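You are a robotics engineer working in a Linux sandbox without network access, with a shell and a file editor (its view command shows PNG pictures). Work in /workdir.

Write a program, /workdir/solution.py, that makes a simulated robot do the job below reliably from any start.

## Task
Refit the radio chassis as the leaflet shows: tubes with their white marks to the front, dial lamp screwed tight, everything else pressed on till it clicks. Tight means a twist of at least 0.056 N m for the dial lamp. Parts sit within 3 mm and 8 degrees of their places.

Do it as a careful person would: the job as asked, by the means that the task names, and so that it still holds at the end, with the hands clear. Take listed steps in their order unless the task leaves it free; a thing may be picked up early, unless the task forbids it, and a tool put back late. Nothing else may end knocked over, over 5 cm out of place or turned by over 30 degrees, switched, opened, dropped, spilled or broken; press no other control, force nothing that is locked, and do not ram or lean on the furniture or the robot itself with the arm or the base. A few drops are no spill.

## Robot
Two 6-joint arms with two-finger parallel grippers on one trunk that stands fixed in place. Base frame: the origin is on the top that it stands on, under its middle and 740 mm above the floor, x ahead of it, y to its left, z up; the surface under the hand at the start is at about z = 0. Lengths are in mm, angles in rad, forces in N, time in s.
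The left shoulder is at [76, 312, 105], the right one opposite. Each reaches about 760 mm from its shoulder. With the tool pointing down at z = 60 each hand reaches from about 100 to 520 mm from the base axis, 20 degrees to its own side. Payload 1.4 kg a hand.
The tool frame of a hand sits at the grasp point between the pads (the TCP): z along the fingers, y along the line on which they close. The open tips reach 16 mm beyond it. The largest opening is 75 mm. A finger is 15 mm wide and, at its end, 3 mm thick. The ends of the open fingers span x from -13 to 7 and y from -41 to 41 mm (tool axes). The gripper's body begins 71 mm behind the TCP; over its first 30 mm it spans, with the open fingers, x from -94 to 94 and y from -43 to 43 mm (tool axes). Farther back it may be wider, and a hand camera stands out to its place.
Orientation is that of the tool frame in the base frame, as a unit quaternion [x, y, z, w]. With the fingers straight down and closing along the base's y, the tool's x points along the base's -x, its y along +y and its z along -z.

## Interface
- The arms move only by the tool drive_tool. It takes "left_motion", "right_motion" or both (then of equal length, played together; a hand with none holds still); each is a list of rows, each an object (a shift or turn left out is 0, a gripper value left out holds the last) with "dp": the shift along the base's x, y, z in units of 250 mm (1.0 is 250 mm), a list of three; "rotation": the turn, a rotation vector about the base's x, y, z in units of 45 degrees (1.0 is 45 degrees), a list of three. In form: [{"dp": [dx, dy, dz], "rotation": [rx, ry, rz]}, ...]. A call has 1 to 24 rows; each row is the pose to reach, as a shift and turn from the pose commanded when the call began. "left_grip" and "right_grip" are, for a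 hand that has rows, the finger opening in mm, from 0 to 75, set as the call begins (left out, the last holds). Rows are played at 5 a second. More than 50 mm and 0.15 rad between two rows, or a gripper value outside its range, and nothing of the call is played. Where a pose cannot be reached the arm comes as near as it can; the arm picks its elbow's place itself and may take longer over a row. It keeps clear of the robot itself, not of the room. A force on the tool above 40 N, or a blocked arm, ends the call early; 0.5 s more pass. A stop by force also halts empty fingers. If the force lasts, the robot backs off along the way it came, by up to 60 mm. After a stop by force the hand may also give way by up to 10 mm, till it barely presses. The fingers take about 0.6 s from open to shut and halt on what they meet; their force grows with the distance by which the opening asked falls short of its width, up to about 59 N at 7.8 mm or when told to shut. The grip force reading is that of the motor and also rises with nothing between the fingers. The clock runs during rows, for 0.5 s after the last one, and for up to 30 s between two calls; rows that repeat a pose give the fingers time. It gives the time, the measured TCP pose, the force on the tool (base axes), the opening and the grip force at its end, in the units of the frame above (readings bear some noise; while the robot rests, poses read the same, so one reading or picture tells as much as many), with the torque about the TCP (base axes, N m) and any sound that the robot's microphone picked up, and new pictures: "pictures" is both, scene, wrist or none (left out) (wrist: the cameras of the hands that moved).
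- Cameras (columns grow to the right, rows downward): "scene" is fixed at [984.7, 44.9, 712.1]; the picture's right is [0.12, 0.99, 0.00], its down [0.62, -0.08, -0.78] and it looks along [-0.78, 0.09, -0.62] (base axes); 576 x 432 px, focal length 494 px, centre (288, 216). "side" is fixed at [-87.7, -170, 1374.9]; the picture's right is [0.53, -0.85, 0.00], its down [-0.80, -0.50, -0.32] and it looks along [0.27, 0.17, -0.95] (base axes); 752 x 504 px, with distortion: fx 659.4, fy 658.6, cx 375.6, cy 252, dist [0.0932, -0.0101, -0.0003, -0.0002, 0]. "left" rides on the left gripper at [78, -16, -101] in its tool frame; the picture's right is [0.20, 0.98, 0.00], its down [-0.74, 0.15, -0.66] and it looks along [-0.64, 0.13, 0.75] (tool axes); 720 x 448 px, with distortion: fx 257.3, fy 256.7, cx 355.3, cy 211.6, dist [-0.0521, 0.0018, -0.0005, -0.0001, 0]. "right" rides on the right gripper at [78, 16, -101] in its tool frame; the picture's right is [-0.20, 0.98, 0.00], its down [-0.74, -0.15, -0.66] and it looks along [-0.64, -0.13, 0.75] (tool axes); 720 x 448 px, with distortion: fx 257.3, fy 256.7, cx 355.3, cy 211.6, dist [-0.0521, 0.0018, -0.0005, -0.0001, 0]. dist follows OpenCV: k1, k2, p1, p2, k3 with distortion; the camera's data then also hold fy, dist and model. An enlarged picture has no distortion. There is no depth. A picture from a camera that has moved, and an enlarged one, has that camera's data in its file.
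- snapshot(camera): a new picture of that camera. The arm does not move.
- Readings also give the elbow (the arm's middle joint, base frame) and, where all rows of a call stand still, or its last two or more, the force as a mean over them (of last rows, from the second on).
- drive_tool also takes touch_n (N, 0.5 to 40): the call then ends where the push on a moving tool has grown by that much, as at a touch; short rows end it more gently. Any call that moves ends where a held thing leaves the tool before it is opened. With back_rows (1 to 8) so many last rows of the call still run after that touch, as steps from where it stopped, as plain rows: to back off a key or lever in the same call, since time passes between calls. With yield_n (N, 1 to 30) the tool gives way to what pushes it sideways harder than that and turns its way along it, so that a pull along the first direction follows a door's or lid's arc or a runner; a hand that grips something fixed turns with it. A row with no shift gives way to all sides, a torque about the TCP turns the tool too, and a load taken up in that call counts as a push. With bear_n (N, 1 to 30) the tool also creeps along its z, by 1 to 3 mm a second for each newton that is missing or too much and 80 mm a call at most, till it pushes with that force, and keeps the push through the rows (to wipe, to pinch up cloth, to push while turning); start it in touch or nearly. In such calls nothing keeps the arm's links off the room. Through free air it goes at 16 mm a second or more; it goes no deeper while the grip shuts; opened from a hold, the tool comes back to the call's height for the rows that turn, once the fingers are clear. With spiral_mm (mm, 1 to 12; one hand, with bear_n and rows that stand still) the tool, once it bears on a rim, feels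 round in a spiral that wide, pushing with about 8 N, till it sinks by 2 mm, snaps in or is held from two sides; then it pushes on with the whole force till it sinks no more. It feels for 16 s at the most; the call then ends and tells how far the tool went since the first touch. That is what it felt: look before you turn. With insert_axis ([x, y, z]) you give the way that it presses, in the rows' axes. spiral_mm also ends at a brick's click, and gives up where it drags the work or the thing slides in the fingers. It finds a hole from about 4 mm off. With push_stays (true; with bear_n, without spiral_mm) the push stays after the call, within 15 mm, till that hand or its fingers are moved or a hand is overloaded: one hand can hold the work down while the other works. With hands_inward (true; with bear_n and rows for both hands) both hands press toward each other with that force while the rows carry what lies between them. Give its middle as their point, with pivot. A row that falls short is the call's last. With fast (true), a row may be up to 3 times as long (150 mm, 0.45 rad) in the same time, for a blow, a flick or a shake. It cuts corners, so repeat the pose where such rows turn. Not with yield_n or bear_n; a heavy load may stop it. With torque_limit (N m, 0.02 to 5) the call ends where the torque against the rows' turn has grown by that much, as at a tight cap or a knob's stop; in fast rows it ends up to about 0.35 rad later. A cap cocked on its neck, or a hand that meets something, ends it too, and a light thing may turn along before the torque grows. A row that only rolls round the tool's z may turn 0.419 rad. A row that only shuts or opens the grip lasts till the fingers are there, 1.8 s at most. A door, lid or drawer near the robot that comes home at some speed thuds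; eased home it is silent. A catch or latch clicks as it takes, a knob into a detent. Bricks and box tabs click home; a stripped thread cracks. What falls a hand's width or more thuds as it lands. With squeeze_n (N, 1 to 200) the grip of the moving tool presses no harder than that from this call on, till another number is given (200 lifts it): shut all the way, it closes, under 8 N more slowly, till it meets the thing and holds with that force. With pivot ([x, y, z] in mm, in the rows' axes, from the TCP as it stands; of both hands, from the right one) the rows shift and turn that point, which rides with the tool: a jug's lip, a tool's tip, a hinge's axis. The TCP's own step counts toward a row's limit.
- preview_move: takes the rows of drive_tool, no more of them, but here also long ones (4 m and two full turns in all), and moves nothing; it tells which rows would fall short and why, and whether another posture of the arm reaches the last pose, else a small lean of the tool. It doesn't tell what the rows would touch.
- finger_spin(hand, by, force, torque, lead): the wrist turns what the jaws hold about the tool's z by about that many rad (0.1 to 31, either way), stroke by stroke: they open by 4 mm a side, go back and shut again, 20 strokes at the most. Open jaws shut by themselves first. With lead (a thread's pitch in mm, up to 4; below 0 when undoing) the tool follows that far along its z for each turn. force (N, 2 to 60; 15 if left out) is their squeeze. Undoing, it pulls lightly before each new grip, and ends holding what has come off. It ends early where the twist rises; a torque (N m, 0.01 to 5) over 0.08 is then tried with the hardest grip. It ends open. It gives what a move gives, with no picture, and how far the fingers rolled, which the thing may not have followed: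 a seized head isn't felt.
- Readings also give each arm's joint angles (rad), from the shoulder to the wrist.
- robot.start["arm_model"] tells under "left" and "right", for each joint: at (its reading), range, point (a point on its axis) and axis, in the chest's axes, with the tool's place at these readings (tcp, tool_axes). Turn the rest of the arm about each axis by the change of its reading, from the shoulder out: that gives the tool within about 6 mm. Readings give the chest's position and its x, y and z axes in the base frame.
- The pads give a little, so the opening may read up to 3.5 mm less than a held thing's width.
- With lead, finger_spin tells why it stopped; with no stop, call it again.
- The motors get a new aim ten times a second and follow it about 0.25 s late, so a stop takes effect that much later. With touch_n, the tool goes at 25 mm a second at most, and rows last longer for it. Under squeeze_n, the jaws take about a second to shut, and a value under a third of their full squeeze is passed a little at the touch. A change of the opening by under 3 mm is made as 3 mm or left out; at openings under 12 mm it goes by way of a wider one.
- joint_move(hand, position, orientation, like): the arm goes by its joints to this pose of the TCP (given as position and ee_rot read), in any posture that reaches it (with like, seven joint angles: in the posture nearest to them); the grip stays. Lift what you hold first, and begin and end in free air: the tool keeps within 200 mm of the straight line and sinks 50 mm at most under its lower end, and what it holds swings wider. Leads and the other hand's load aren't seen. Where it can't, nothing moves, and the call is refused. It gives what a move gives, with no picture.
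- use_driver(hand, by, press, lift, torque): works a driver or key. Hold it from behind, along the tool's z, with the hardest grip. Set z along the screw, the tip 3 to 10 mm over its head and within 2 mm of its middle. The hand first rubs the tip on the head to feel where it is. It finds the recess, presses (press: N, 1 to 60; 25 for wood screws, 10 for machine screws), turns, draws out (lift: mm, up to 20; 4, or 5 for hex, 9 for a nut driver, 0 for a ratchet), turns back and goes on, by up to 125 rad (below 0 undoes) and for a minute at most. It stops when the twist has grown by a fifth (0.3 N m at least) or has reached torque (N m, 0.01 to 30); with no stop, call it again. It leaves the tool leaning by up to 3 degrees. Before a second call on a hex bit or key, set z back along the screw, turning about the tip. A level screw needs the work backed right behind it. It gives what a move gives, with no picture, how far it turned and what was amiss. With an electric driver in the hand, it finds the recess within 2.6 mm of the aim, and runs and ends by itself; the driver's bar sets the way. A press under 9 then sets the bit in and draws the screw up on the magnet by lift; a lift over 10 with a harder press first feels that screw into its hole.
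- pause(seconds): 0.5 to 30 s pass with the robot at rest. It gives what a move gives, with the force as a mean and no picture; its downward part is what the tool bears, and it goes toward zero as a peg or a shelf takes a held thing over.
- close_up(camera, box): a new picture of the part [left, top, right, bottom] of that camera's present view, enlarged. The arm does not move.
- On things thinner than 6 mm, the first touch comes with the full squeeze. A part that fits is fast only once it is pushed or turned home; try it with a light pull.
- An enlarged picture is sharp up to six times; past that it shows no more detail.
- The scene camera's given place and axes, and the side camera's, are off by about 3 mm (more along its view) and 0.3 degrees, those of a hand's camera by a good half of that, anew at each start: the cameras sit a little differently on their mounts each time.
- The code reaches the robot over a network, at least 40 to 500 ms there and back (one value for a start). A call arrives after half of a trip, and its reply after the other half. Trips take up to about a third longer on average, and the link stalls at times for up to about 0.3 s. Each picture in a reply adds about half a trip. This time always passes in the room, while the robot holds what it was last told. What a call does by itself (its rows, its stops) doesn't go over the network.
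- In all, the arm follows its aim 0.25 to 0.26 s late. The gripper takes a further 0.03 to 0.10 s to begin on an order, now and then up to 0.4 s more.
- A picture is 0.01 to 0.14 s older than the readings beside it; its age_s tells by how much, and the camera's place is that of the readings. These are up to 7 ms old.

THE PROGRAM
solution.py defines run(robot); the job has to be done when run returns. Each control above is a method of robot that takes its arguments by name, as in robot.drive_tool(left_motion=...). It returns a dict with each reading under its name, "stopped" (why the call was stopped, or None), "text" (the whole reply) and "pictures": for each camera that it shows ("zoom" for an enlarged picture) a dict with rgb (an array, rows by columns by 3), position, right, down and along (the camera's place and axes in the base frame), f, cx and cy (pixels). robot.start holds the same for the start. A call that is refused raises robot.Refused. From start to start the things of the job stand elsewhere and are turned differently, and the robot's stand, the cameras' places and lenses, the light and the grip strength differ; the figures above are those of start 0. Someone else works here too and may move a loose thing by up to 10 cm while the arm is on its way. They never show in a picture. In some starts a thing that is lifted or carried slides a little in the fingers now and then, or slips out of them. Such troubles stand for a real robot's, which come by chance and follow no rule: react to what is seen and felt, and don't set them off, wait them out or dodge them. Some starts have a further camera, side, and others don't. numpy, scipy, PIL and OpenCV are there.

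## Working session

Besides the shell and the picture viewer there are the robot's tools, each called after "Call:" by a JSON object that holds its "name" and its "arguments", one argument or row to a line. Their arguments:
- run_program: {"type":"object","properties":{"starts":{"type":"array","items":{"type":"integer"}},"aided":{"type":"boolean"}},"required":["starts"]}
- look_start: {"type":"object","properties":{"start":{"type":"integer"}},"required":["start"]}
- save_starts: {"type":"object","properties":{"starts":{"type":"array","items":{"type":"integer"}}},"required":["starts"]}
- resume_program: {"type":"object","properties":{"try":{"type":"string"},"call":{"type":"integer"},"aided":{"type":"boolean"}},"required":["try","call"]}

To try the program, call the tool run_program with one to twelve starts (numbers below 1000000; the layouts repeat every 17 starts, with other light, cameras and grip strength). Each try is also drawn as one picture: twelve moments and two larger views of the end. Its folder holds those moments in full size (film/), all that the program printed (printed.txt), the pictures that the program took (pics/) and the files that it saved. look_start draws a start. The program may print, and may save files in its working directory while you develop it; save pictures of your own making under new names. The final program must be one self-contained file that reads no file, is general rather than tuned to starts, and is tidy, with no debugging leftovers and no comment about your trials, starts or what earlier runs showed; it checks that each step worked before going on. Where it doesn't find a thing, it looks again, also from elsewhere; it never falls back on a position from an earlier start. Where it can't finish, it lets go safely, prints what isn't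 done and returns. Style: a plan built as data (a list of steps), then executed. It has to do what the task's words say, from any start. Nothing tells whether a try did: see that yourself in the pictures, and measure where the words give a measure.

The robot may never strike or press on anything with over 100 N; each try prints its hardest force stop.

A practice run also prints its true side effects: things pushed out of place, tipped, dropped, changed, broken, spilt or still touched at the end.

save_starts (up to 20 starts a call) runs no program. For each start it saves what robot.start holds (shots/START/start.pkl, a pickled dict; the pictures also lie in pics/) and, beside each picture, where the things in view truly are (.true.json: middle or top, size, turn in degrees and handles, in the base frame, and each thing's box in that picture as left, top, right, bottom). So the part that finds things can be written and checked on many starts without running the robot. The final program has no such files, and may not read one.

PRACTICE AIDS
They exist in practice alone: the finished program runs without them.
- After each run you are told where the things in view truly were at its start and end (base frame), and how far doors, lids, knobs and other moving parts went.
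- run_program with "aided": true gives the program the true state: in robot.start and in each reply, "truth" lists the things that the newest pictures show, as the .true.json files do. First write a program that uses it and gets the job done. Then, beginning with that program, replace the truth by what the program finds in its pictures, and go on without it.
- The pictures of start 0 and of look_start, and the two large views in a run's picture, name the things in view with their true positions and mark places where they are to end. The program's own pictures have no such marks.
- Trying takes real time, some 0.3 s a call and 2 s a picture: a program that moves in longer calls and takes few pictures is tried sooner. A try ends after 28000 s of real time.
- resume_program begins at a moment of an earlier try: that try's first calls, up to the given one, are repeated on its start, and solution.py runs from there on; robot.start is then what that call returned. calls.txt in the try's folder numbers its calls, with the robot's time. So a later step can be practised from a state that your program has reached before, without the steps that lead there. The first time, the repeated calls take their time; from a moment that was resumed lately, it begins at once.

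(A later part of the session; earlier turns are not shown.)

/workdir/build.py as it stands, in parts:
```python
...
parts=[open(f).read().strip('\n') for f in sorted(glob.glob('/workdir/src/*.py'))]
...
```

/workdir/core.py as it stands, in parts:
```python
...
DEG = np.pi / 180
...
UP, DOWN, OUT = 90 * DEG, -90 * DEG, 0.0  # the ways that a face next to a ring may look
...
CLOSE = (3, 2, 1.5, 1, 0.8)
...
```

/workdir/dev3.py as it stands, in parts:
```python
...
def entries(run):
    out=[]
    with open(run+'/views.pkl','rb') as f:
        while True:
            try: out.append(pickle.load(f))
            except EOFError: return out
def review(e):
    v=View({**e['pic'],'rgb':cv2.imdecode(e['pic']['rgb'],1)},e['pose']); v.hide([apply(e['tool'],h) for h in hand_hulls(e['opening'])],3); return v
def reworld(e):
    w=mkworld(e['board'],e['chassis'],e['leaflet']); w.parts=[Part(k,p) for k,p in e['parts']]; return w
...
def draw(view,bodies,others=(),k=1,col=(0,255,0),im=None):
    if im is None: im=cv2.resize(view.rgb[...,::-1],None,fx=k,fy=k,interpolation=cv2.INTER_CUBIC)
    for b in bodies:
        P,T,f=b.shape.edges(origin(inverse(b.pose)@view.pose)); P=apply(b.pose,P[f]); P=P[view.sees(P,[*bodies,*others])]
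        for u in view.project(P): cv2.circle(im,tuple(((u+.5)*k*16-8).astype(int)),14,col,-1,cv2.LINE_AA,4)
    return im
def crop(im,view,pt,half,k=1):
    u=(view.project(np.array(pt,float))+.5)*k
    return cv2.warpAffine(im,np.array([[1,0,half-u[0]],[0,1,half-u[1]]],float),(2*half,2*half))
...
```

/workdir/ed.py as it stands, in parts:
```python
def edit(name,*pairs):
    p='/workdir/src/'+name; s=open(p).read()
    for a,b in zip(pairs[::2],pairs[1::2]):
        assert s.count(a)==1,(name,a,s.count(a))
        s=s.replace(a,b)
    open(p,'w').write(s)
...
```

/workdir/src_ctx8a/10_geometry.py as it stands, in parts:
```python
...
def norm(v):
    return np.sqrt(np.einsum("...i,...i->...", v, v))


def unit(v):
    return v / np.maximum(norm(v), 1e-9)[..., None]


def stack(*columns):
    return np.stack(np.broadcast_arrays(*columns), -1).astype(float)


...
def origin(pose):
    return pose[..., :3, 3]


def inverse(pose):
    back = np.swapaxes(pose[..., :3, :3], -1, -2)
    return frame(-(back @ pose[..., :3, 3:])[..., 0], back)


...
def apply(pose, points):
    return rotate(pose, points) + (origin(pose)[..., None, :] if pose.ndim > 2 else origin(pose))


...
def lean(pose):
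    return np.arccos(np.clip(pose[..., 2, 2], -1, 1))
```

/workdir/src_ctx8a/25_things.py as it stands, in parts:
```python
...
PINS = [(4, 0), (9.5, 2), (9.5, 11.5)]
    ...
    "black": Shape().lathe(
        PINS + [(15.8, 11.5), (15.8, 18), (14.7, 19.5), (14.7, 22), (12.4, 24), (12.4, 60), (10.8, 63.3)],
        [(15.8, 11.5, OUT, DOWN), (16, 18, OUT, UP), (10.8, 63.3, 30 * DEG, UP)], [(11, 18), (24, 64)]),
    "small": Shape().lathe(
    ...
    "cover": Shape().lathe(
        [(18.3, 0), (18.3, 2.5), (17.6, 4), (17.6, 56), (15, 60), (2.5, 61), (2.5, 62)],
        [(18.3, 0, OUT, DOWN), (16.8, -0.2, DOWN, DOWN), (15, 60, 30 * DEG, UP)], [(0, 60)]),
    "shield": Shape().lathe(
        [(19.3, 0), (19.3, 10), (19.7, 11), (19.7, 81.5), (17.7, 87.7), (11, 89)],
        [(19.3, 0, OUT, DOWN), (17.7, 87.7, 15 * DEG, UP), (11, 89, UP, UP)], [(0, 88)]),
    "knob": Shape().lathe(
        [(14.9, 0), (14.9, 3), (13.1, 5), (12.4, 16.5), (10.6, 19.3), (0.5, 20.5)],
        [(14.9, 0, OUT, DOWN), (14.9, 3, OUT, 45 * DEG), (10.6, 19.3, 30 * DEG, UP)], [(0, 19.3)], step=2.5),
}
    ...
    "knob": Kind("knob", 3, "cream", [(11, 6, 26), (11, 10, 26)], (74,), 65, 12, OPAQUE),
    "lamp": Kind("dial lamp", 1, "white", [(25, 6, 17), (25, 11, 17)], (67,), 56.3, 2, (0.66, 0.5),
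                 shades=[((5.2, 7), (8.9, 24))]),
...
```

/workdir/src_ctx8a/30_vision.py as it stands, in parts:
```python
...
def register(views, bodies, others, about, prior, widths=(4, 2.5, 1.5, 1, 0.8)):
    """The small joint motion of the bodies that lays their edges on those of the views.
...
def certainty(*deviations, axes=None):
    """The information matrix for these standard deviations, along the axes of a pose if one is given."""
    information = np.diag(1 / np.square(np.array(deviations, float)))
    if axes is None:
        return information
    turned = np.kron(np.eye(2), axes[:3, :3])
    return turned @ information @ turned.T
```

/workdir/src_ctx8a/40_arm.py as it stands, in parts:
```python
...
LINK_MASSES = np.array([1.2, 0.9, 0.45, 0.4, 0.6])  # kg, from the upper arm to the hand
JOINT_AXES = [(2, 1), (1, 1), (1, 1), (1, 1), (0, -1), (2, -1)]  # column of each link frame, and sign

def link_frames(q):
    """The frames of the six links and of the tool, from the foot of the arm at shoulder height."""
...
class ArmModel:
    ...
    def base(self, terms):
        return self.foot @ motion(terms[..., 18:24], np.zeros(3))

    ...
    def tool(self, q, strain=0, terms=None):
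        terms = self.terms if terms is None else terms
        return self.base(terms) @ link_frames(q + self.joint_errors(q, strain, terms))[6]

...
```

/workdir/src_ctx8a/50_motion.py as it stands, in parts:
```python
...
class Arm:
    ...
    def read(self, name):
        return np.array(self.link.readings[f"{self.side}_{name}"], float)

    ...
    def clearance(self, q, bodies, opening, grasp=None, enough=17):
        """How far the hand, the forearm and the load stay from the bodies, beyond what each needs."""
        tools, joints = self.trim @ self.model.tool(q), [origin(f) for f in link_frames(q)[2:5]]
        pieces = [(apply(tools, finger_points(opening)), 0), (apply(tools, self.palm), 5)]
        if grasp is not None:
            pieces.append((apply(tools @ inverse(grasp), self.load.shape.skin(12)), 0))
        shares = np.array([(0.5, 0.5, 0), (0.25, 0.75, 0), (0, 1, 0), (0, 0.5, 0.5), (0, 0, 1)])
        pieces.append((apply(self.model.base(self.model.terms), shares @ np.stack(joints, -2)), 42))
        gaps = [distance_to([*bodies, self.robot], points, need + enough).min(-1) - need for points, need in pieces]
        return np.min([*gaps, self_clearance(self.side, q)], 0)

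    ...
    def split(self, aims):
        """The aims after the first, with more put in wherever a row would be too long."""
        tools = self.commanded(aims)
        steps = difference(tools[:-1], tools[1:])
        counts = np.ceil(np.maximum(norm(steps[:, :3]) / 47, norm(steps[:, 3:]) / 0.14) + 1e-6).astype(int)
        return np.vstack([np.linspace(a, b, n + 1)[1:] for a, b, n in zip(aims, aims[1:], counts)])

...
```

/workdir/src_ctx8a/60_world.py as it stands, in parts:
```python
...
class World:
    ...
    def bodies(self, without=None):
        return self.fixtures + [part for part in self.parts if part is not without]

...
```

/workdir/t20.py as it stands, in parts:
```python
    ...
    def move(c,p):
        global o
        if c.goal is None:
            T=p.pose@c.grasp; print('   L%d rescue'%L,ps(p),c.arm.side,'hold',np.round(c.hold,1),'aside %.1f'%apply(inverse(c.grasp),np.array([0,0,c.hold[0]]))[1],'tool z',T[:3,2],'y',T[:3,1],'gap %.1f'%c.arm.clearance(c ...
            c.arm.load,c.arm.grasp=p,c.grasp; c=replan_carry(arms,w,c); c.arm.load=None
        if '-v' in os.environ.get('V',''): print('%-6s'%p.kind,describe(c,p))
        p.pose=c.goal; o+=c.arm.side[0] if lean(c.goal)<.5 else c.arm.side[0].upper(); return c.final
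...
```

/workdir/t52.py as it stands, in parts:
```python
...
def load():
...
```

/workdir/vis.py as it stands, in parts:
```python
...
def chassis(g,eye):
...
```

View /workdir/v/rings.png

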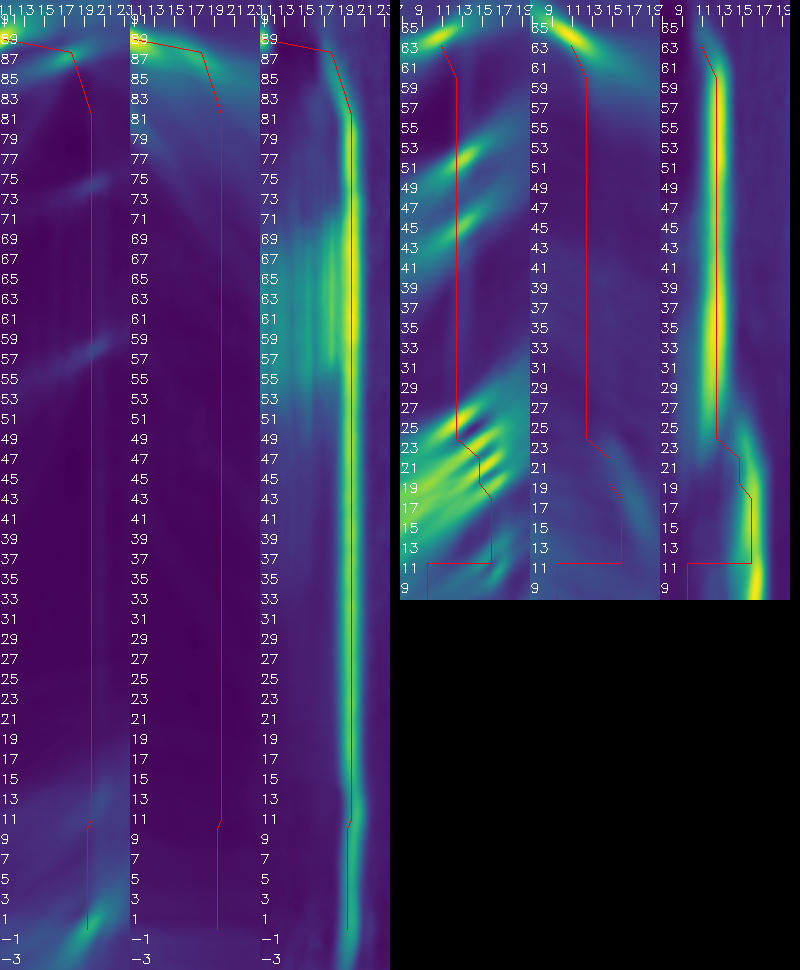

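```bash
cd /workdir && cat > t75.py <<'EOF'
"fit quality on recorded views"
from dev4 import *
import glob,collections
Q=collections.defaultdict(list)
for run in sorted(glob.glob('runs/021_*'))[::2]:
    for e in entries(run):
        if e['quality']<.6: continue
        w=reworld(e); p=w.parts[e['load']] if e['load'] is not None else min(w.parts,key=lambda p:norm(p.middle-origin(e['tool'])),default=None)
        if p is None or norm(p.middle-origin(e['tool']))>90 or p.kind in('small','large'): continue
        v=review(e); held=e['load'] is not None
        f=register([v],[p],w.bodies(p),p.middle,certainty(2,2,1.2 if held else .1,.004,.004,.03),CLOSE)
        p.pose=f.move@p.pose
        T=[t for t in e['truth'] if p.kind in t['name']]; c=[x for x in e['truth'] if 'chassis' in x['name']]
        if not T or not c: continue
        t=min(T,key=lambda t:norm(np.array(t['centre'])-p.middle)); d=np.array(t['centre'])-np.r_[c[0]['centre'][:2]-origin(w.chassis.pose)[:2],0]-p.middle
        d=d@np.array([np.r_[unit((p.middle-origin(v.pose))[:2]),0],np.cross((0,0,1),np.r_[unit((p.middle-origin(v.pose))[:2]),0]),(0,0,1)]).T
        Q[p.kind,'held' if held else 'lying' if lean(p.pose)>1 else 'up'].append([f.quality,*d])
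np.set_printoptions(precision=2)
for k in sorted(Q): a=np.array(Q[k]); print(k,len(a),'q mean %.2f p5 %.2f'%(a[:,0].mean(),np.percentile(a[:,0],5)),'bias',np.median(a[:,1:],0),'sd',a[:,1:].std(0))
EOF
python3 t75.py; python3 - <<'EOF'
from ed import *
edit('src/25_things.py','''        PINS + [(15.8, 11.5), (15.8, 18), (14.7, 19.5), (14.7, 22), (12.4, 24), (12.4, 60), (10.8, 63.3)],
        [(15.8, 11.5, OUT, DOWN), (16, 18, OUT, UP), (10.8, 63.3, 30 * DEG, UP)], [(11, 18), (24, 64)]),''',
'''        PINS + [(15.9, 11.5), (16, 19.3), (14.4, 23.3), (12.5, 25.6), (12.5, 61), (10.6, 64.3)],
        [(15.8, 11.5, OUT, DOWN), (16.1, 19.3, OUT, UP), (10.6, 64.3, 30 * DEG, UP)], [(11, 20), (25, 65)]),''',
'''        [(18.3, 0), (18.3, 2.5), (17.6, 4), (17.6, 56), (15, 60), (2.5, 61), (2.5, 62)],
        [(18.3, 0, OUT, DOWN), (16.8, -0.2, DOWN, DOWN), (15, 60, 30 * DEG, UP)], [(0, 60)]),''',
'''        [(18.1, 0), (18.1, 2.5), (17.5, 4), (17.5, 57), (14.8, 61.2), (2.5, 62)],
        [(18, 0.2, OUT, DOWN), (16.7, 0, DOWN, DOWN), (14.8, 61.2, 30 * DEG, UP)], [(0, 61.2)]),''',
'''        [(19.3, 0), (19.3, 10), (19.7, 11), (19.7, 81.5), (17.7, 87.7), (11, 89)],
        [(19.3, 0, OUT, DOWN), (17.7, 87.7, 15 * DEG, UP), (11, 89, UP, UP)], [(0, 88)]),''',
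'''        [(19.7, 0), (19.7, 81.5), (17.3, 87.3), (10.7, 89)],
        [(19.6, 0.2, OUT, DOWN), (17.3, 87.3, 15 * DEG, UP), (10.7, 89, UP, UP)], [(0, 88)]),''',
'''        [(14.9, 0), (14.9, 3), (13.1, 5), (12.4, 16.5), (10.6, 19.3), (0.5, 20.5)],
        [(14.9, 0, OUT, DOWN), (14.9, 3, OUT, 45 * DEG), (10.6, 19.3, 30 * DEG, UP)], [(0, 19.3)], step=2.5),''',
'''        [(15.4, 0), (15.6, 3), (13.4, 5), (13.1, 16.6), (11.1, 19.7), (0.5, 20.5)],
        [(15.3, 0.2, OUT, DOWN), (15.6, 3, OUT, 45 * DEG), (13.4, 5, OUT, OUT), (11.1, 19.7, 30 * DEG, UP)],
        [(0, 19.7)], step=2.5),''',
'(67,), 56.3, 2,','(67,), 55.2, 2,')
edit('src/50_motion.py','''        tools, joints = self.trim @ self.model.tool(q), [origin(f) for f in link_frames(q)[2:5]]
''','''        tools, links = self.trim @ self.model.tool(q), link_frames(q)
''','''        shares = np.array([(0.5, 0.5, 0), (0.25, 0.75, 0), (0, 1, 0), (0, 0.5, 0.5), (0, 0, 1)])
        pieces.append((apply(self.model.base(self.model.terms), shares @ np.stack(joints, -2)), 42))
''','''        spine = np.concatenate([apply(links[2], FOREARM), apply(links[3], WRIST)], -2)
        pieces.append((apply(self.model.base(self.model.terms), spine), 42))
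''')
edit('src/40_arm.py','''JOINT_AXES = [(2, 1)''','''FOREARM = np.array([(120, 0, 40), (185, 0, 50)])  # middles of balls that cover the forearm, and the wrist's motors
WRIST = np.array([(0, 0, 0), (0, 0, -37), (0, 0, -74), (35, 0, -72), (68, 0, -70)])
JOINT_AXES = [(2, 1)''')
EOF
python3 build.py; echo; python3 t75.py
```

```text
('black', 'held') 30 q mean 0.64 p5 0.59 bias [-0.2   0.04  0.32] sd [0.53 0.4  0.38]
('black', 'up') 51 q mean 0.72 p5 0.61 bias [-0.56 -0.1   0.51] sd [0.63 0.74 0.36]
('cover', 'held') 83 q mean 0.75 p5 0.65 bias [ 0.2  -0.08 -0.9 ] sd [0.62 0.51 1.  ]
('cover', 'lying') 55 q mean 0.69 p5 0.58 bias [0.13 0.08 0.34] sd [1.24 1.   0.58]
('cover', 'up') 43 q mean 0.76 p5 0.68 bias [-0.61 -0.04 -0.45] sd [1.04 0.59 0.39]
('knob', 'held') 45 q mean 0.67 p5 0.58 bias [ 1.76 -0.12 -1.22] sd [0.79 0.42 0.91]
('knob', 'up') 76 q mean 0.60 p5 0.52 bias [ 0.2  -0.13 -0.58] sd [1.4  0.84 0.57]
('lamp', 'held') 15 q mean 0.68 p5 0.56 bias [-0.95  0.06  0.52] sd [0.49 0.48 0.42]
('lamp', 'lying') 1 q mean 0.78 p5 0.78 bias [-0.86 -1.14  0.4 ] sd [0. 0. 0.]
('lamp', 'up') 117 q mean 0.75 p5 0.68 bias [-0.24  0.16 -0.43] sd [0.82 0.28 1.11]
('shield', 'held') 99 q mean 0.70 p5 0.59 bias [-0.4   0.18  0.7 ] sd [0.88 0.67 1.37]
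('shield', 'lying') 71 q mean 0.66 p5 0.51 bias [ 0.11  0.15 -0.26] sd [1.11 1.05 1.64]
('shield', 'up') 25 q mean 0.67 p5 0.58 bias [0.3  0.04 0.71] sd [0.38 0.57 0.09]

('black', 'held') 30 q mean 0.64 p5 0.59 bias [-0.2   0.04  0.32] sd [0.53 0.4  0.38]
('black', 'up') 51 q mean 0.72 p5 0.61 bias [-0.56 -0.1   0.51] sd [0.63 0.74 0.36]
('cover', 'held') 83 q mean 0.75 p5 0.65 bias [ 0.2  -0.08 -0.9 ] sd [0.62 0.51 1.  ]
('cover', 'lying') 55 q mean 0.69 p5 0.58 bias [0.13 0.08 0.34] sd [1.24 1.   0.58]
('cover', 'up') 43 q mean 0.76 p5 0.68 bias [-0.61 -0.04 -0.45] sd [1.04 0.59 0.39]
('knob', 'held') 45 q mean 0.67 p5 0.58 bias [ 1.76 -0.12 -1.22] sd [0.79 0.42 0.91]
('knob', 'up') 76 q mean 0.60 p5 0.52 bias [ 0.2  -0.13 -0.58] sd [1.4  0.84 0.57]
('lamp', 'held') 15 q mean 0.68 p5 0.56 bias [-0.95  0.06  0.52] sd [0.49 0.48 0.42]
('lamp', 'lying') 1 q mean 0.78 p5 0.78 bias [-0.86 -1.14  0.4 ] sd [0. 0. 0.]
('lamp', 'up') 117 q mean 0.75 p5 0.68 bias [-0.24  0.16 -0.43] sd [0.82 0.28 1.11]
('shield', 'held') 99 q mean 0.70 p5 0.59 bias [-0.4   0.18  0.7 ] sd [0.88 0.67 1.37]
('shield', 'lying') 71 q mean 0.66 p5 0.51 bias [ 0.11  0.15 -0.26] sd [1.11 1.05 1.64]
('shield', 'up') 25 q mean 0.67 p5 0.58 bias [0.3  0.04 0.71] sd [0.38 0.57 0.09]Traceback (most recent call last):
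  File "<stdin>", line 2, in <module>
  File "/workdir/ed.py", line 2, in edit
    p='/workdir/src/'+name; s=open(p).read()
                              ~~~~^^^
FileNotFoundError: [Errno 2] No such file or directory: '/workdir/src/src/25_things.py'
```

```bash
cd /workdir && cat ed.py; python3 - <<'EOF'
from ed import *
edit('25_things.py','''        PINS + [(15.8, 11.5), (15.8, 18), (14.7, 19.5), (14.7, 22), (12.4, 24), (12.4, 60), (10.8, 63.3)],
        [(15.8, 11.5, OUT, DOWN), (16, 18, OUT, UP), (10.8, 63.3, 30 * DEG, UP)], [(11, 18), (24, 64)]),''',
'''        PINS + [(15.9, 11.5), (16, 19.3), (14.4, 23.3), (12.5, 25.6), (12.5, 61), (10.6, 64.3)],
        [(15.8, 11.5, OUT, DOWN), (16.1, 19.3, OUT, UP), (10.6, 64.3, 30 * DEG, UP)], [(11, 20), (25, 65)]),''',
'''        [(18.3, 0), (18.3, 2.5), (17.6, 4), (17.6, 56), (15, 60), (2.5, 61), (2.5, 62)],
        [(18.3, 0, OUT, DOWN), (16.8, -0.2, DOWN, DOWN), (15, 60, 30 * DEG, UP)], [(0, 60)]),''',
'''        [(18.1, 0), (18.1, 2.5), (17.5, 4), (17.5, 57), (14.8, 61.2), (2.5, 62)],
        [(18, 0.2, OUT, DOWN), (16.7, 0, DOWN, DOWN), (14.8, 61.2, 30 * DEG, UP)], [(0, 61.2)]),''',
'''        [(19.3, 0), (19.3, 10), (19.7, 11), (19.7, 81.5), (17.7, 87.7), (11, 89)],
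        [(19.3, 0, OUT, DOWN), (17.7, 87.7, 15 * DEG, UP), (11, 89, UP, UP)], [(0, 88)]),''',
'''        [(19.7, 0), (19.7, 81.5), (17.3, 87.3), (10.7, 89)],
        [(19.6, 0.2, OUT, DOWN), (17.3, 87.3, 15 * DEG, UP), (10.7, 89, UP, UP)], [(0, 88)]),''',
'''        [(14.9, 0), (14.9, 3), (13.1, 5), (12.4, 16.5), (10.6, 19.3), (0.5, 20.5)],
        [(14.9, 0, OUT, DOWN), (14.9, 3, OUT, 45 * DEG), (10.6, 19.3, 30 * DEG, UP)], [(0, 19.3)], step=2.5),''',
'''        [(15.4, 0), (15.6, 3), (13.4, 5), (13.1, 16.6), (11.1, 19.7), (0.5, 20.5)],
        [(15.3, 0.2, OUT, DOWN), (15.6, 3, OUT, 45 * DEG), (13.4, 5, OUT, OUT), (11.1, 19.7, 30 * DEG, UP)],
        [(0, 19.7)], step=2.5),''',
'(67,), 56.3, 2,','(67,), 55.2, 2,')
edit('50_motion.py','''        tools, joints = self.trim @ self.model.tool(q), [origin(f) for f in link_frames(q)[2:5]]
''','''        tools, links = self.trim @ self.model.tool(q), link_frames(q)
''','''        shares = np.array([(0.5, 0.5, 0), (0.25, 0.75, 0), (0, 1, 0), (0, 0.5, 0.5), (0, 0, 1)])
        pieces.append((apply(self.model.base(self.model.terms), shares @ np.stack(joints, -2)), 42))
''','''        spine = np.concatenate([apply(links[2], FOREARM), apply(links[3], WRIST)], -2)
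        pieces.append((apply(self.model.base(self.model.terms), spine), 42))
''')
edit('40_arm.py','''JOINT_AXES = [(2, 1)''','''FOREARM = np.array([(120, 0, 40), (185, 0, 50)])  # middles of balls that cover the forearm, and the wrist's motors
WRIST = np.array([(0, 0, 0), (0, 0, -37), (0, 0, -74), (35, 0, -72), (68, 0, -70)])
JOINT_AXES = [(2, 1)''')
EOF
python3 build.py; echo; python3 t75.py
```

```text
def edit(name,*pairs):
    p='/workdir/src/'+name; s=open(p).read()
    for a,b in zip(pairs[::2],pairs[1::2]):
        assert s.count(a)==1,(name,a,s.count(a))
        s=s.replace(a,b)
    open(p,'w').write(s)
def redo(name,start,end,new):
    "replace from the text start up to (not including) the text end"
    p='/workdir/src/'+name; s=open(p).read(); assert s.count(start)==1,(start,s.count(start))
    i=s.index(start); j=s.index(end,i+1) if end else len(s)
    open(p,'w').write(s[:i]+new+s[j:])

('black', 'held') 30 q mean 0.64 p5 0.58 bias [-0.4   0.12  0.74] sd [0.52 0.41 0.4 ]
('black', 'up') 51 q mean 0.70 p5 0.61 bias [ 0.09 -0.13  0.03] sd [0.66 0.75 0.36]
('cover', 'held') 83 q mean 0.75 p5 0.63 bias [ 0.24 -0.07 -0.07] sd [0.68 0.52 1.24]
('cover', 'lying') 55 q mean 0.70 p5 0.57 bias [-0.09  0.1   0.33] sd [1.2  0.89 0.58]
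('cover', 'up') 43 q mean 0.78 p5 0.72 bias [ 0.41 -0.04 -0.38] sd [0.93 0.6  0.39]
('knob', 'held') 45 q mean 0.66 p5 0.52 bias [ 0.54 -0.06 -0.3 ] sd [0.77 0.44 0.83]
('knob', 'up') 76 q mean 0.68 p5 0.54 bias [-0.01 -0.13 -0.56] sd [1.38 0.8  0.57]
('lamp', 'held') 15 q mean 0.68 p5 0.56 bias [-0.95  0.06  0.52] sd [0.49 0.48 0.42]
('lamp', 'lying') 1 q mean 0.78 p5 0.78 bias [-0.86 -1.14  0.4 ] sd [0. 0. 0.]
('lamp', 'up') 117 q mean 0.75 p5 0.68 bias [-0.24  0.16 -0.43] sd [0.82 0.28 1.11]
('shield', 'held') 99 q mean 0.72 p5 0.63 bias [-0.29  0.18  0.35] sd [0.89 0.82 1.51]
('shield', 'lying') 71 q mean 0.66 p5 0.52 bias [ 0.25  0.12 -0.28] sd [1.21 1.09 1.64]
('shield', 'up') 25 q mean 0.69 p5 0.61 bias [0.07 0.07 0.69] sd [0.37 0.57 0.1 ]
```

```bash
cd /workdir && cat > t76.py <<'EOF'
"summary of a batch: big errors at hover, repeated attempts, odd texts"
import sys,glob,re,numpy as np
for run in sorted(glob.glob('runs/%s_*'%sys.argv[1])):
    L=open(run+'/log.txt').read().split('\n'); out=[]; kind=None; n=0
    for l in L:
        m=re.search(r'fit (\w+) q',l)
        if m: kind=m.group(1)
        if 'DELIVER' in l: n=0
        if ' hover ' in l:
            m=re.search(r'T\[(.*?)\]',l)
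            if m:
                d=np.array(m.group(1).split(),float)
                if np.abs(d).max()>2.5: out.append('%s:%s%s'%(l.split()[0],kind,d.astype(int).tolist()))
        if re.search(r' press (6|2) ',l):
            n+=1
            if n>1: out.append('%s:RETRY%d-%s'%(l.split()[0],n,kind))
        if 'Setback in' in l: out.append('<%s>'%l.split("': ")[1][:60])
        if 'leant' in l or 'SLID' in l or 'DOUBT' in l or 'Traceback' in l or 'pop' in l or 'crack' in l or 'thud' in l: out.append('{%s}'%' '.join(l.split()[:8]))
    t=[l.split()[1] for l in L if re.match(r' *\d+ +\d+ ',l)][-1]
    print(run[5:],'t',t,'carries',sum('TAKE' in l for l in L),L[-3][:40],'|',' '.join(out)[:int(sys.argv[2]) if len(sys.argv)>2 else 500])
EOF
python3 t76.py 021 400; python3 t76.py 020 300
```

```text
021_start117 t 1448 carries 19 The radio is refitted. | 360:cover[0, 1, -4]
021_start35 t 1332 carries 18 The radio is refitted. | 375:cover[-1, 1, -5] 637:knob[0, -3, -1]
021_start36 t 1207 carries 19 The radio is refitted. | 405:cover[0, 0, -3]
021_start39 t 1034 carries 16 The radio is refitted. | 50:lamp[-3, 2, 1] 328:cover[-1, 1, -3]
021_start40 t 1129 carries 17 The radio is refitted. | 
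021_start42 t 1266 carries 18 The radio is refitted. | 304:small[-4, 1, 0] 656:knob[4, 2, -1] 666:knob[4, 2, -1] 668:RETRY2-knob 674:knob[3, 2, -3] 676:RETRY3-knob 686:knob[3, 3, -2] 688:RETRY4-knob {739 1216 SLID [ 4.1 0.2 -5.7] [} 750:knob[3, -2, -3] 759:knob[3, -3, -3] 761:RETRY2-knob 768:knob[3, -3, -3] 770:RETRY3-knob 777:knob[3, -1, -3] 779:RETRY4-knob
021_start43 t 1316 carries 18 The radio is refitted. | 300:RETRY2-small 433:RETRY2-cover 685:knob[-2, 0, -3]
021_start44 t 1283 carries 19 The radio is refitted. | 400:cover[0, 0, -3] 463:cover[1, 0, -3] 655:RETRY2-knob
021_start45 t 251 carries 8 Not done: press on knob 3 of 3. | <no hand can get at the dial lamp.> <no hand can get at the dial lamp.> <no hand can get at the dial lamp.> <no hand can get at the dial lamp.> <no hand can get at the dial lamp.> <no hand can get at the dial lamp.>
021_start47 t 1527 carries 20 The radio is refitted. | <stopped in row 22 (right hand): the held thing left the tool> <the coil cover is not where it was.>
021_start48 t 1511 carries 21 The radio is refitted. | 485:shield[-4, 0, -1] {603 1158 [drive_tool] the right forearm leant on} 604:shield[-2, 1, 4] {605 1161 [drive_tool] the right forearm leant on} {606 1162 [drive_tool] the right forearm leant on} {607 1164 [drive_tool] the right forearm leant on} {609 1166 [drive_tool] the right forearm leant on} {611 1168 [drive_tool] the right forearm leant on} 612:shield[-2, 1, 5] {613 1171 [drive_tool] the rig
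021_start50 t 1510 carries 22 The radio is refitted. | <the dial lamp does not get tight.> <the coil cover is not where it was.> <a pose was out of reach.> <a pose was out of reach.> <a pose was out of reach.> <the coil cover is not where it was.>
020_start100 t 458 carries 1  168  458       fit lamp q0.77 n38 [ 0.  | Traceback (most recent call last):
  File "/workdir/t76.py", line 19, in <module>
    t=[l.split()[1] for l in L if re.match(r' *\d+ +\d+ ',l)][-1]
      ~~~~~~~~~~~~~~~~~~~~~~~~~~~~~~~~~~~~~~~~~~~~~~~~~~~~~~~^^^^
IndexError: list index out of range
```

```bash
cd /workdir && sed -n 60,84p runs/021_start45/log.txt | grep -v "  look " | cut -c1-220; cat t20.py | cut -c1-200; cat > t77.py <<'EOF'
from dev4 import *
import sys
E=entries(sys.argv[1]); ims=[]; kind=sys.argv[2]
for e in E:
    if e['n'] in map(int,sys.argv[3:]):
        v=review(e); w=reworld(e); p=next(p for p in w.parts if p.kind==kind)
        k=3; raw=cv2.resize(v.rgb[...,::-1],None,fx=k,fy=k,interpolation=cv2.INTER_CUBIC)
        ims.append(crop(draw(v,[p],w.bodies(p),k),v,p.middle,330,k))
        print(inverse(w.board.pose)@p.pose)
cv2.imwrite('v/held.png',np.hstack(ims))
EOF
grep -n "again.*lamp" runs/021_start45/log.txt | head -2
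```

```text
  67  156       fit shield q0.62 n112 [ 0.  -0.1 -0.1] [-0.  -0.1  0.1] T[ 0.  1. -1.] z28 tilt 91 yaw 167.0
  69  158       fit shield q0.66 n112 [ 0.  -0.1 -0. ] [-0.  -0.  -0.1] T[ 0.  1. -1.] z28 tilt 91 yaw 167.0
  71  160     grip 0 -> 39.0
  72  160       fit shield q0.69 n89 [-0.   0.2 -0.1] [-0.  -0.  -0.1] T[ 0.  1. -1.] z28 tilt 91 yaw 167.0
  73  162 DELIVER real 318 cpu 40
  75  167       fit shield q0.61 n89 [ 0.1 -0.1 -1. ] [-0.2  0.1 -0.1] T[1. 1. 0.] z73 tilt 90 yaw 67.0
  78  169       fit shield q0.67 n178 [ 0.9 -0.5 -1.2] [-0.2  0.1 -0.6] T[1. 1. 1.] z38 tilt 90 yaw 67.0
  78  169     hover 31.699999999999996 [ 1.6 -0.6  8.4] [ 0.1 -0.  -0.7] miss 0.6 T[1. 1. 1.] z38 tilt 90 yaw 67.0
  80  173     press 2 [-1.2  0.4 -1. ] [-0.1  1.2 -0.5] F [2.4 0.  1.8] w 39.0 T[0. 0. 1.] z29 tilt 90 yaw 67.0
  82  174       fit shield q0.67 n178 [ 0.9 -0.5 -1. ] [-0.1  0.  -0.5] T[0. 1. 1.] z29 tilt 90 yaw 67.0
  83  176     grip 60 -> 59.0
  84  178   plan lamp@[296. 374.  17.] lean 84  RESCUE None cost inf 0.6s
  89  190   again True [0.98, 1.03, 0.96, 0.57, 0.74] lamp@[297. 372.  17.] lean 91 turned 10 T[ 1. -7.  0.] z17 tilt 85 yaw -52.0
  89  190   plan lamp@[297. 372.  17.] lean 91 insp RESCUE None cost inf 0.5s
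  89  190 TAKE real 367 cpu 43
Setback in 'put the dial lamp into its holder': no hand can get at the dial lamp.
  89  190 RECOVER real 367 cpu 43
from dev2 import STEPS
from dev4 import *
for L in map(int,sys.argv[1:]):
    f=Fitter(FakeRobot(load_start(L))); w=f.world=reworld(pickle.load(open('worlds/%d.pkl'%L,'rb'))); arms=f.arms
    o='L%-2d'%L; t00=time.time()
    for p in w.parts: p.keyed=bool(p.spec.mark)
    def move(c,p):
        global o
        if c.goal is None:
            T=p.pose@c.grasp; print('   L%d rescue'%L,ps(p),c.arm.side,'hold',np.round(c.hold,1),'aside %.1f'%apply(inverse(c.grasp),np.array([0,0,c.hold[0]]))[1],'tool z',T[:3,2],'y',T[:3,1],'gap %.1
            c.arm.load,c.arm.grasp=p,c.grasp; c=replan_carry(arms,w,c); c.arm.load=None
        if '-v' in os.environ.get('V',''): print('%-6s'%p.kind,describe(c,p))
        p.pose=c.goal; o+=c.arm.side[0] if lean(c.goal)<.5 else c.arm.side[0].upper(); return c.final
    for p in w.parts:
        if w.may_roll_off(p): c=f.plan(p,w.seat(p.kind,PLACES[p.kind][0]),False); o+=' (%s %.1f'%(p.kind[:2],c.cost); move(c,p); o+=')'
    for kind,at in STEPS:
        seat=w.seat(kind,at); t0=time.time()
        c,p=min([(f.plan(p,seat),p) for p in w.loose(kind)],key=lambda o:o[0].cost)
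        o+=' %s %.1f'%(kind[:2],c.cost)
        for i in range(5):
            if np.isinf(c.cost): print('   NO PLAN',ps(p),p.pose[:3,2]); break
            if move(c,p): break
            c=f.plan(p,seat)
        p.pose=seat; p.fitted=True
        if kind=='lamp': c,sa=plan_twist(arms,w,p); o+=' tw %.1f%s%d'%(c.cost,c.arm.side[0],round(sa/DEG))
    print(o,'t%.0f'%(time.time()-t00),flush=True)
80:  89  190   again True [0.98, 1.03, 0.96, 0.57, 0.74] lamp@[297. 372.  17.] lean 91 turned 10 T[ 1. -7.  0.] z17 tilt 85 yaw -52.0
89:  96  202   again True [1.1, 1.18, 0.99, 0.83, 1.1] lamp@[300. 365.  17.] lean 87 turned 176 T[-1.  1.  0.] z17 tilt 85 yaw -52.0
```

```bash
cd /workdir && sed -n 76,100p runs/021_start45/log.txt | grep  "  look " | cut -c1-120; python3 t77.py runs/021_start45 lamp 87 89 94 96 101 103 2>&1 | tail -4; python3 -c "
import cv2,numpy as np
a=cv2.imread('/workdir/v/held.png'); n=a.shape[1]//660; print(n)
t=[a[130:530,i*660+130:i*660+530] for i in range(n)]; t+=[0*t[0]]*(-n%3)
cv2.imwrite('/workdir/v/held.png',np.vstack([np.hstack(t[i:i+3]) for i in range(0,len(t),3)]))"
```

```text
  87  186   look l q0.78 n446 ch q0.72 n130 [-0.6 -1.8  0.3] [0.2 0.1 0.1]
  89  190   look l q0.81 n242 ch q0.84 n7 [ 0.5 -1.2 -0.7] [-0.1 -0.2  0. ]
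  94  198   look l q0.79 n261 ch q0.00 n0 [-0.4  0.1  0.2] [ 0.  -0.1  0. ]
  96  202   look l q0.79 n378 ch q0.72 n99 [ 0.5  1.1 -0.6] [ 0.3  0.3 -0.1]
 101  210   look l q0.80 n248 ch q0.00 n0 [-0.4 -0.7  0.5] [-0.2 -0.4  0.1]
 103  213   look l q0.79 n399 ch q0.71 n121 [ 0.6  0.4 -0.5] [ 0.2  0.3 -0.2]
[[ -0.   -1.   -0.3 -38.5]
 [  0.1  -0.3   1.  240.6]
 [ -1.   -0.    0.1  15.7]
 [  0.    0.    0.    1. ]]
6
```

View /workdir/v/held.png

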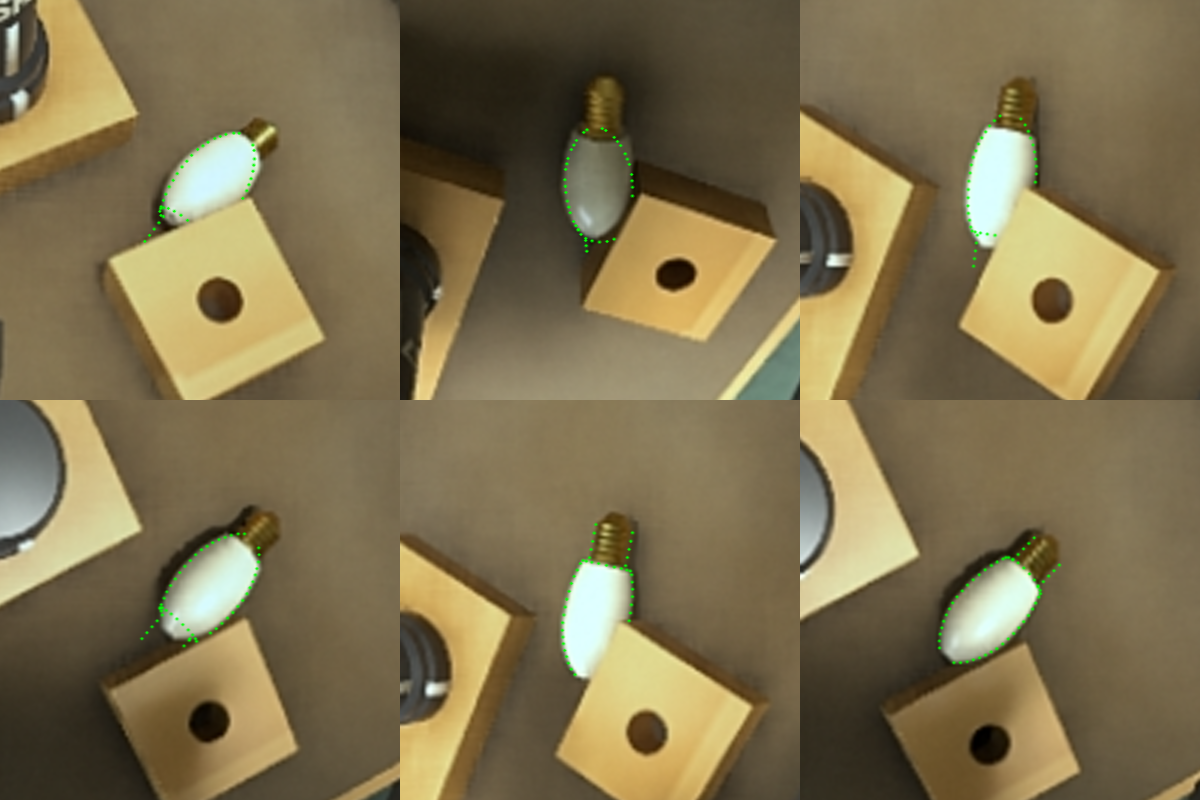

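```bash
cd /workdir && cat > t78.py <<'EOF'
import pickle,sys,numpy as np
np.set_printoptions(precision=2,suppress=True,linewidth=200)
for s in sys.argv[1:]:
    L=pickle.load(open('runs/%s/log.pkl'%s,'rb')); print(s)
    idx=[i for i,l in enumerate(L) if l['args'].get('squeeze_n',200)<100]
    for i in idx[4:]:
        side='left' if 'left_motion' in L[i]['args'] else 'right'
        g=lambda l,k:l['state'][side+'_'+k]
        print('  ',L[i]['n'],'w',[g(l,'grip_width') for l in L[i:i+4]],'gf',[g(l,'gripper_force') for l in L[i:i+4]],'tz',[g(l,'ft_torque')[2] for l in L[i:i+4]],'F',*[np.array(g(l,'ft_force')) for l in L[i+1:i+4]])
EOF
python3 t78.py 021_start50 021_start48 021_start35 021_start43
```

```text
021_start50
   107 w [15.6, 15.6, 15.6, 15.6] gf [13.5, 13.2, 13.5, 13.0] tz [0.01, 0.08, 0.05, 0.04] F [-3.7  2.1  0.9] [ 2.8 -2.1  1.8] [ 1.9 -1.8  1.3]
   117 w [15.6, 15.6, 15.6, 15.6] gf [13.3, 12.9, 13.3, 12.7] tz [-0.02, 0.06, 0.04, 0.14] F [-3.   0.7  0.4] [ 4.5 -1.6  1.9] [ 2.2 -0.5  1.7]
   125 w [15.6, 15.6, 15.6, 15.6] gf [13.5, 12.2, 12.7, 12.8] tz [0.02, 0.12, 0.09, 0.13] F [-4.1  2.5 -0.4] [ 3.4 -2.1  1.8] [ 2.6 -1.3  2.5]
   135 w [15.6, 15.6, 15.6, 15.6] gf [13.1, 13.7, 14.0, 13.8] tz [0.0, 0.1, 0.1, 0.08] F [-4.1  2.   0.2] [ 2.4 -2.3  1.7] [ 2.4 -1.3  1.3]
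   145 w [15.6, 15.6, 15.6, 15.6] gf [13.4, 13.0, 13.8, 14.1] tz [-0.02, 0.1, 0.11, 0.12] F [-2.5  1.3 -0.1] [ 3.  -2.6  2.6] [ 2.6 -0.8  1.9]
   155 w [15.6, 15.6, 15.6, 15.6] gf [14.3, 10.2, 10.0, 9.6] tz [-0.01, 0.07, 0.1, 0.11] F [-2.2  0.   0.2] [ 2.6 -2.3  1.8] [ 1.6 -1.9  1.8]
   168 w [15.6, 16.0, 15.6, 15.6] gf [14.1, 9.9, 9.7, 9.4] tz [-0.02, 0.15, 0.1, 0.1] F [-4.  1.  0.] [ 3.1 -0.3  0.9] [ 1.3 -1.8  0.3]
   197 w [15.6, 15.6, 16.0, 16.0] gf [14.3, 15.0, 15.8, 15.1] tz [-0.06, 0.15, 0.18, 0.19] F [-3.6  2.  -0.5] [ 3.8 -1.8  1.6] [ 1.  -2.3  0.8]
   205 w [15.6, 16.0, 16.0, 16.0] gf [13.8, 13.7, 15.3, 14.8] tz [-0.03, 0.16, 0.15, 0.19] F [-3.4  1.7  0.9] [ 1.5 -1.   1.9] [ 1.4 -1.1  1.4]
021_start48
   109 w [15.9, 15.9, 15.9, 15.9] gf [13.5, 12.6, 12.9, 12.8] tz [0.01, 0.03, 0.07, 0.03] F [-2.2 -0.2 -0.4] [ 2.6 -0.6  1.4] [ 3.2 -0.2  0.6]
   119 w [15.9, 15.9, 15.9, 15.6] gf [14.7, 15.0, 14.6, 14.5] tz [0.02, 0.08, 0.05, 0.12] F [-3.3  0.2 -0.1] [2.7 0.1 0.2] [ 1.9 -1.   1.3]
   129 w [16.1, 16.1, 16.1, 16.1] gf [7.5, 7.8, 7.8, 7.6] tz [-0.01, 0.11, 0.13, 0.05] F [-3.7  0.  -0.4] [ 3.9 -1.3  1.8] [ 2.6 -0.5  2. ]
   139 w [16.1, 15.9, 16.1, 16.1] gf [13.3, 12.3, 12.4, 12.1] tz [-0.01, 0.18, 0.2, 0.15] F [-3.6  0.2  0. ] [ 3.5 -0.8  1. ] [ 2.7 -0.2  1.9]
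021_start35
   120 w [15.7, 15.7, 15.7, 15.7] gf [12.7, 13.0, 12.4, 12.8] tz [-0.02, 0.06, 0.05, 0.03] F [-2.6 -0.8 -0.4] [ 1.9 -0.9  2.1] [ 2.8 -1.5  1.6]
   130 w [15.7, 15.7, 15.7, 15.7] gf [12.7, 12.4, 13.0, 13.1] tz [-0.03, 0.03, 0.04, 0.06] F [-2.8 -0.2  0.4] [ 3.7 -1.   0.8] [ 2.6 -0.3  1.2]
   140 w [15.7, 15.7, 15.7, 15.7] gf [13.0, 13.4, 13.5, 13.3] tz [0.0, 0.05, 0.09, 0.11] F [-3.9 -0.3 -0.8] [ 3.6 -1.4  3. ] [ 2.9 -0.5  2.5]
   150 w [15.7, 15.7, 15.7, 15.7] gf [12.5, 13.3, 13.6, 12.9] tz [-0.04, 0.15, 0.1, 0.07] F [-4.   0.  -0.3] [ 3.2 -1.4  1.6] [ 2.1 -1.   1.9]
   160 w [15.7, 15.8, 15.7, 15.7] gf [13.3, 13.5, 13.2, 13.1] tz [0.04, 0.13, 0.11, 0.09] F [-1.3  0.1 -0.2] [ 3.6 -1.8  2. ] [ 2.1 -1.5  0.5]
021_start43
   137 w [15.8, 15.8, 15.8, 15.8] gf [14.2, 13.7, 13.4, 13.4] tz [-0.01, 0.07, 0.02, 0.05] F [-2.1  0.9 -0.9] [ 3.3 -1.4  0.9] [ 2.5 -0.9  0.6]
   147 w [15.8, 15.8, 15.8, 15.8] gf [14.2, 13.1, 13.2, 13.0] tz [-0.07, 0.06, 0.05, 0.04] F [-2.8  0.   0.5] [ 2.7 -0.8  0.7] [ 3.  -1.7  1.2]
   157 w [15.8, 15.6, 15.8, 15.8] gf [13.9, 13.9, 14.2, 14.4] tz [-0.01, 0.17, 0.22, 0.2] F [-2.8  0.5 -0.1] [ 3.3 -0.3  1.1] [ 1.4 -2.4  0.4]
   167 w [15.8, 15.8, 15.8, 15.8] gf [13.9, 13.4, 13.8, 13.8] tz [-0.07, 0.16, 0.17, 0.22] F [-2.4  0.8 -1. ] [ 3.3 -0.6  3.1] [ 1.7 -1.   1.6]
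```

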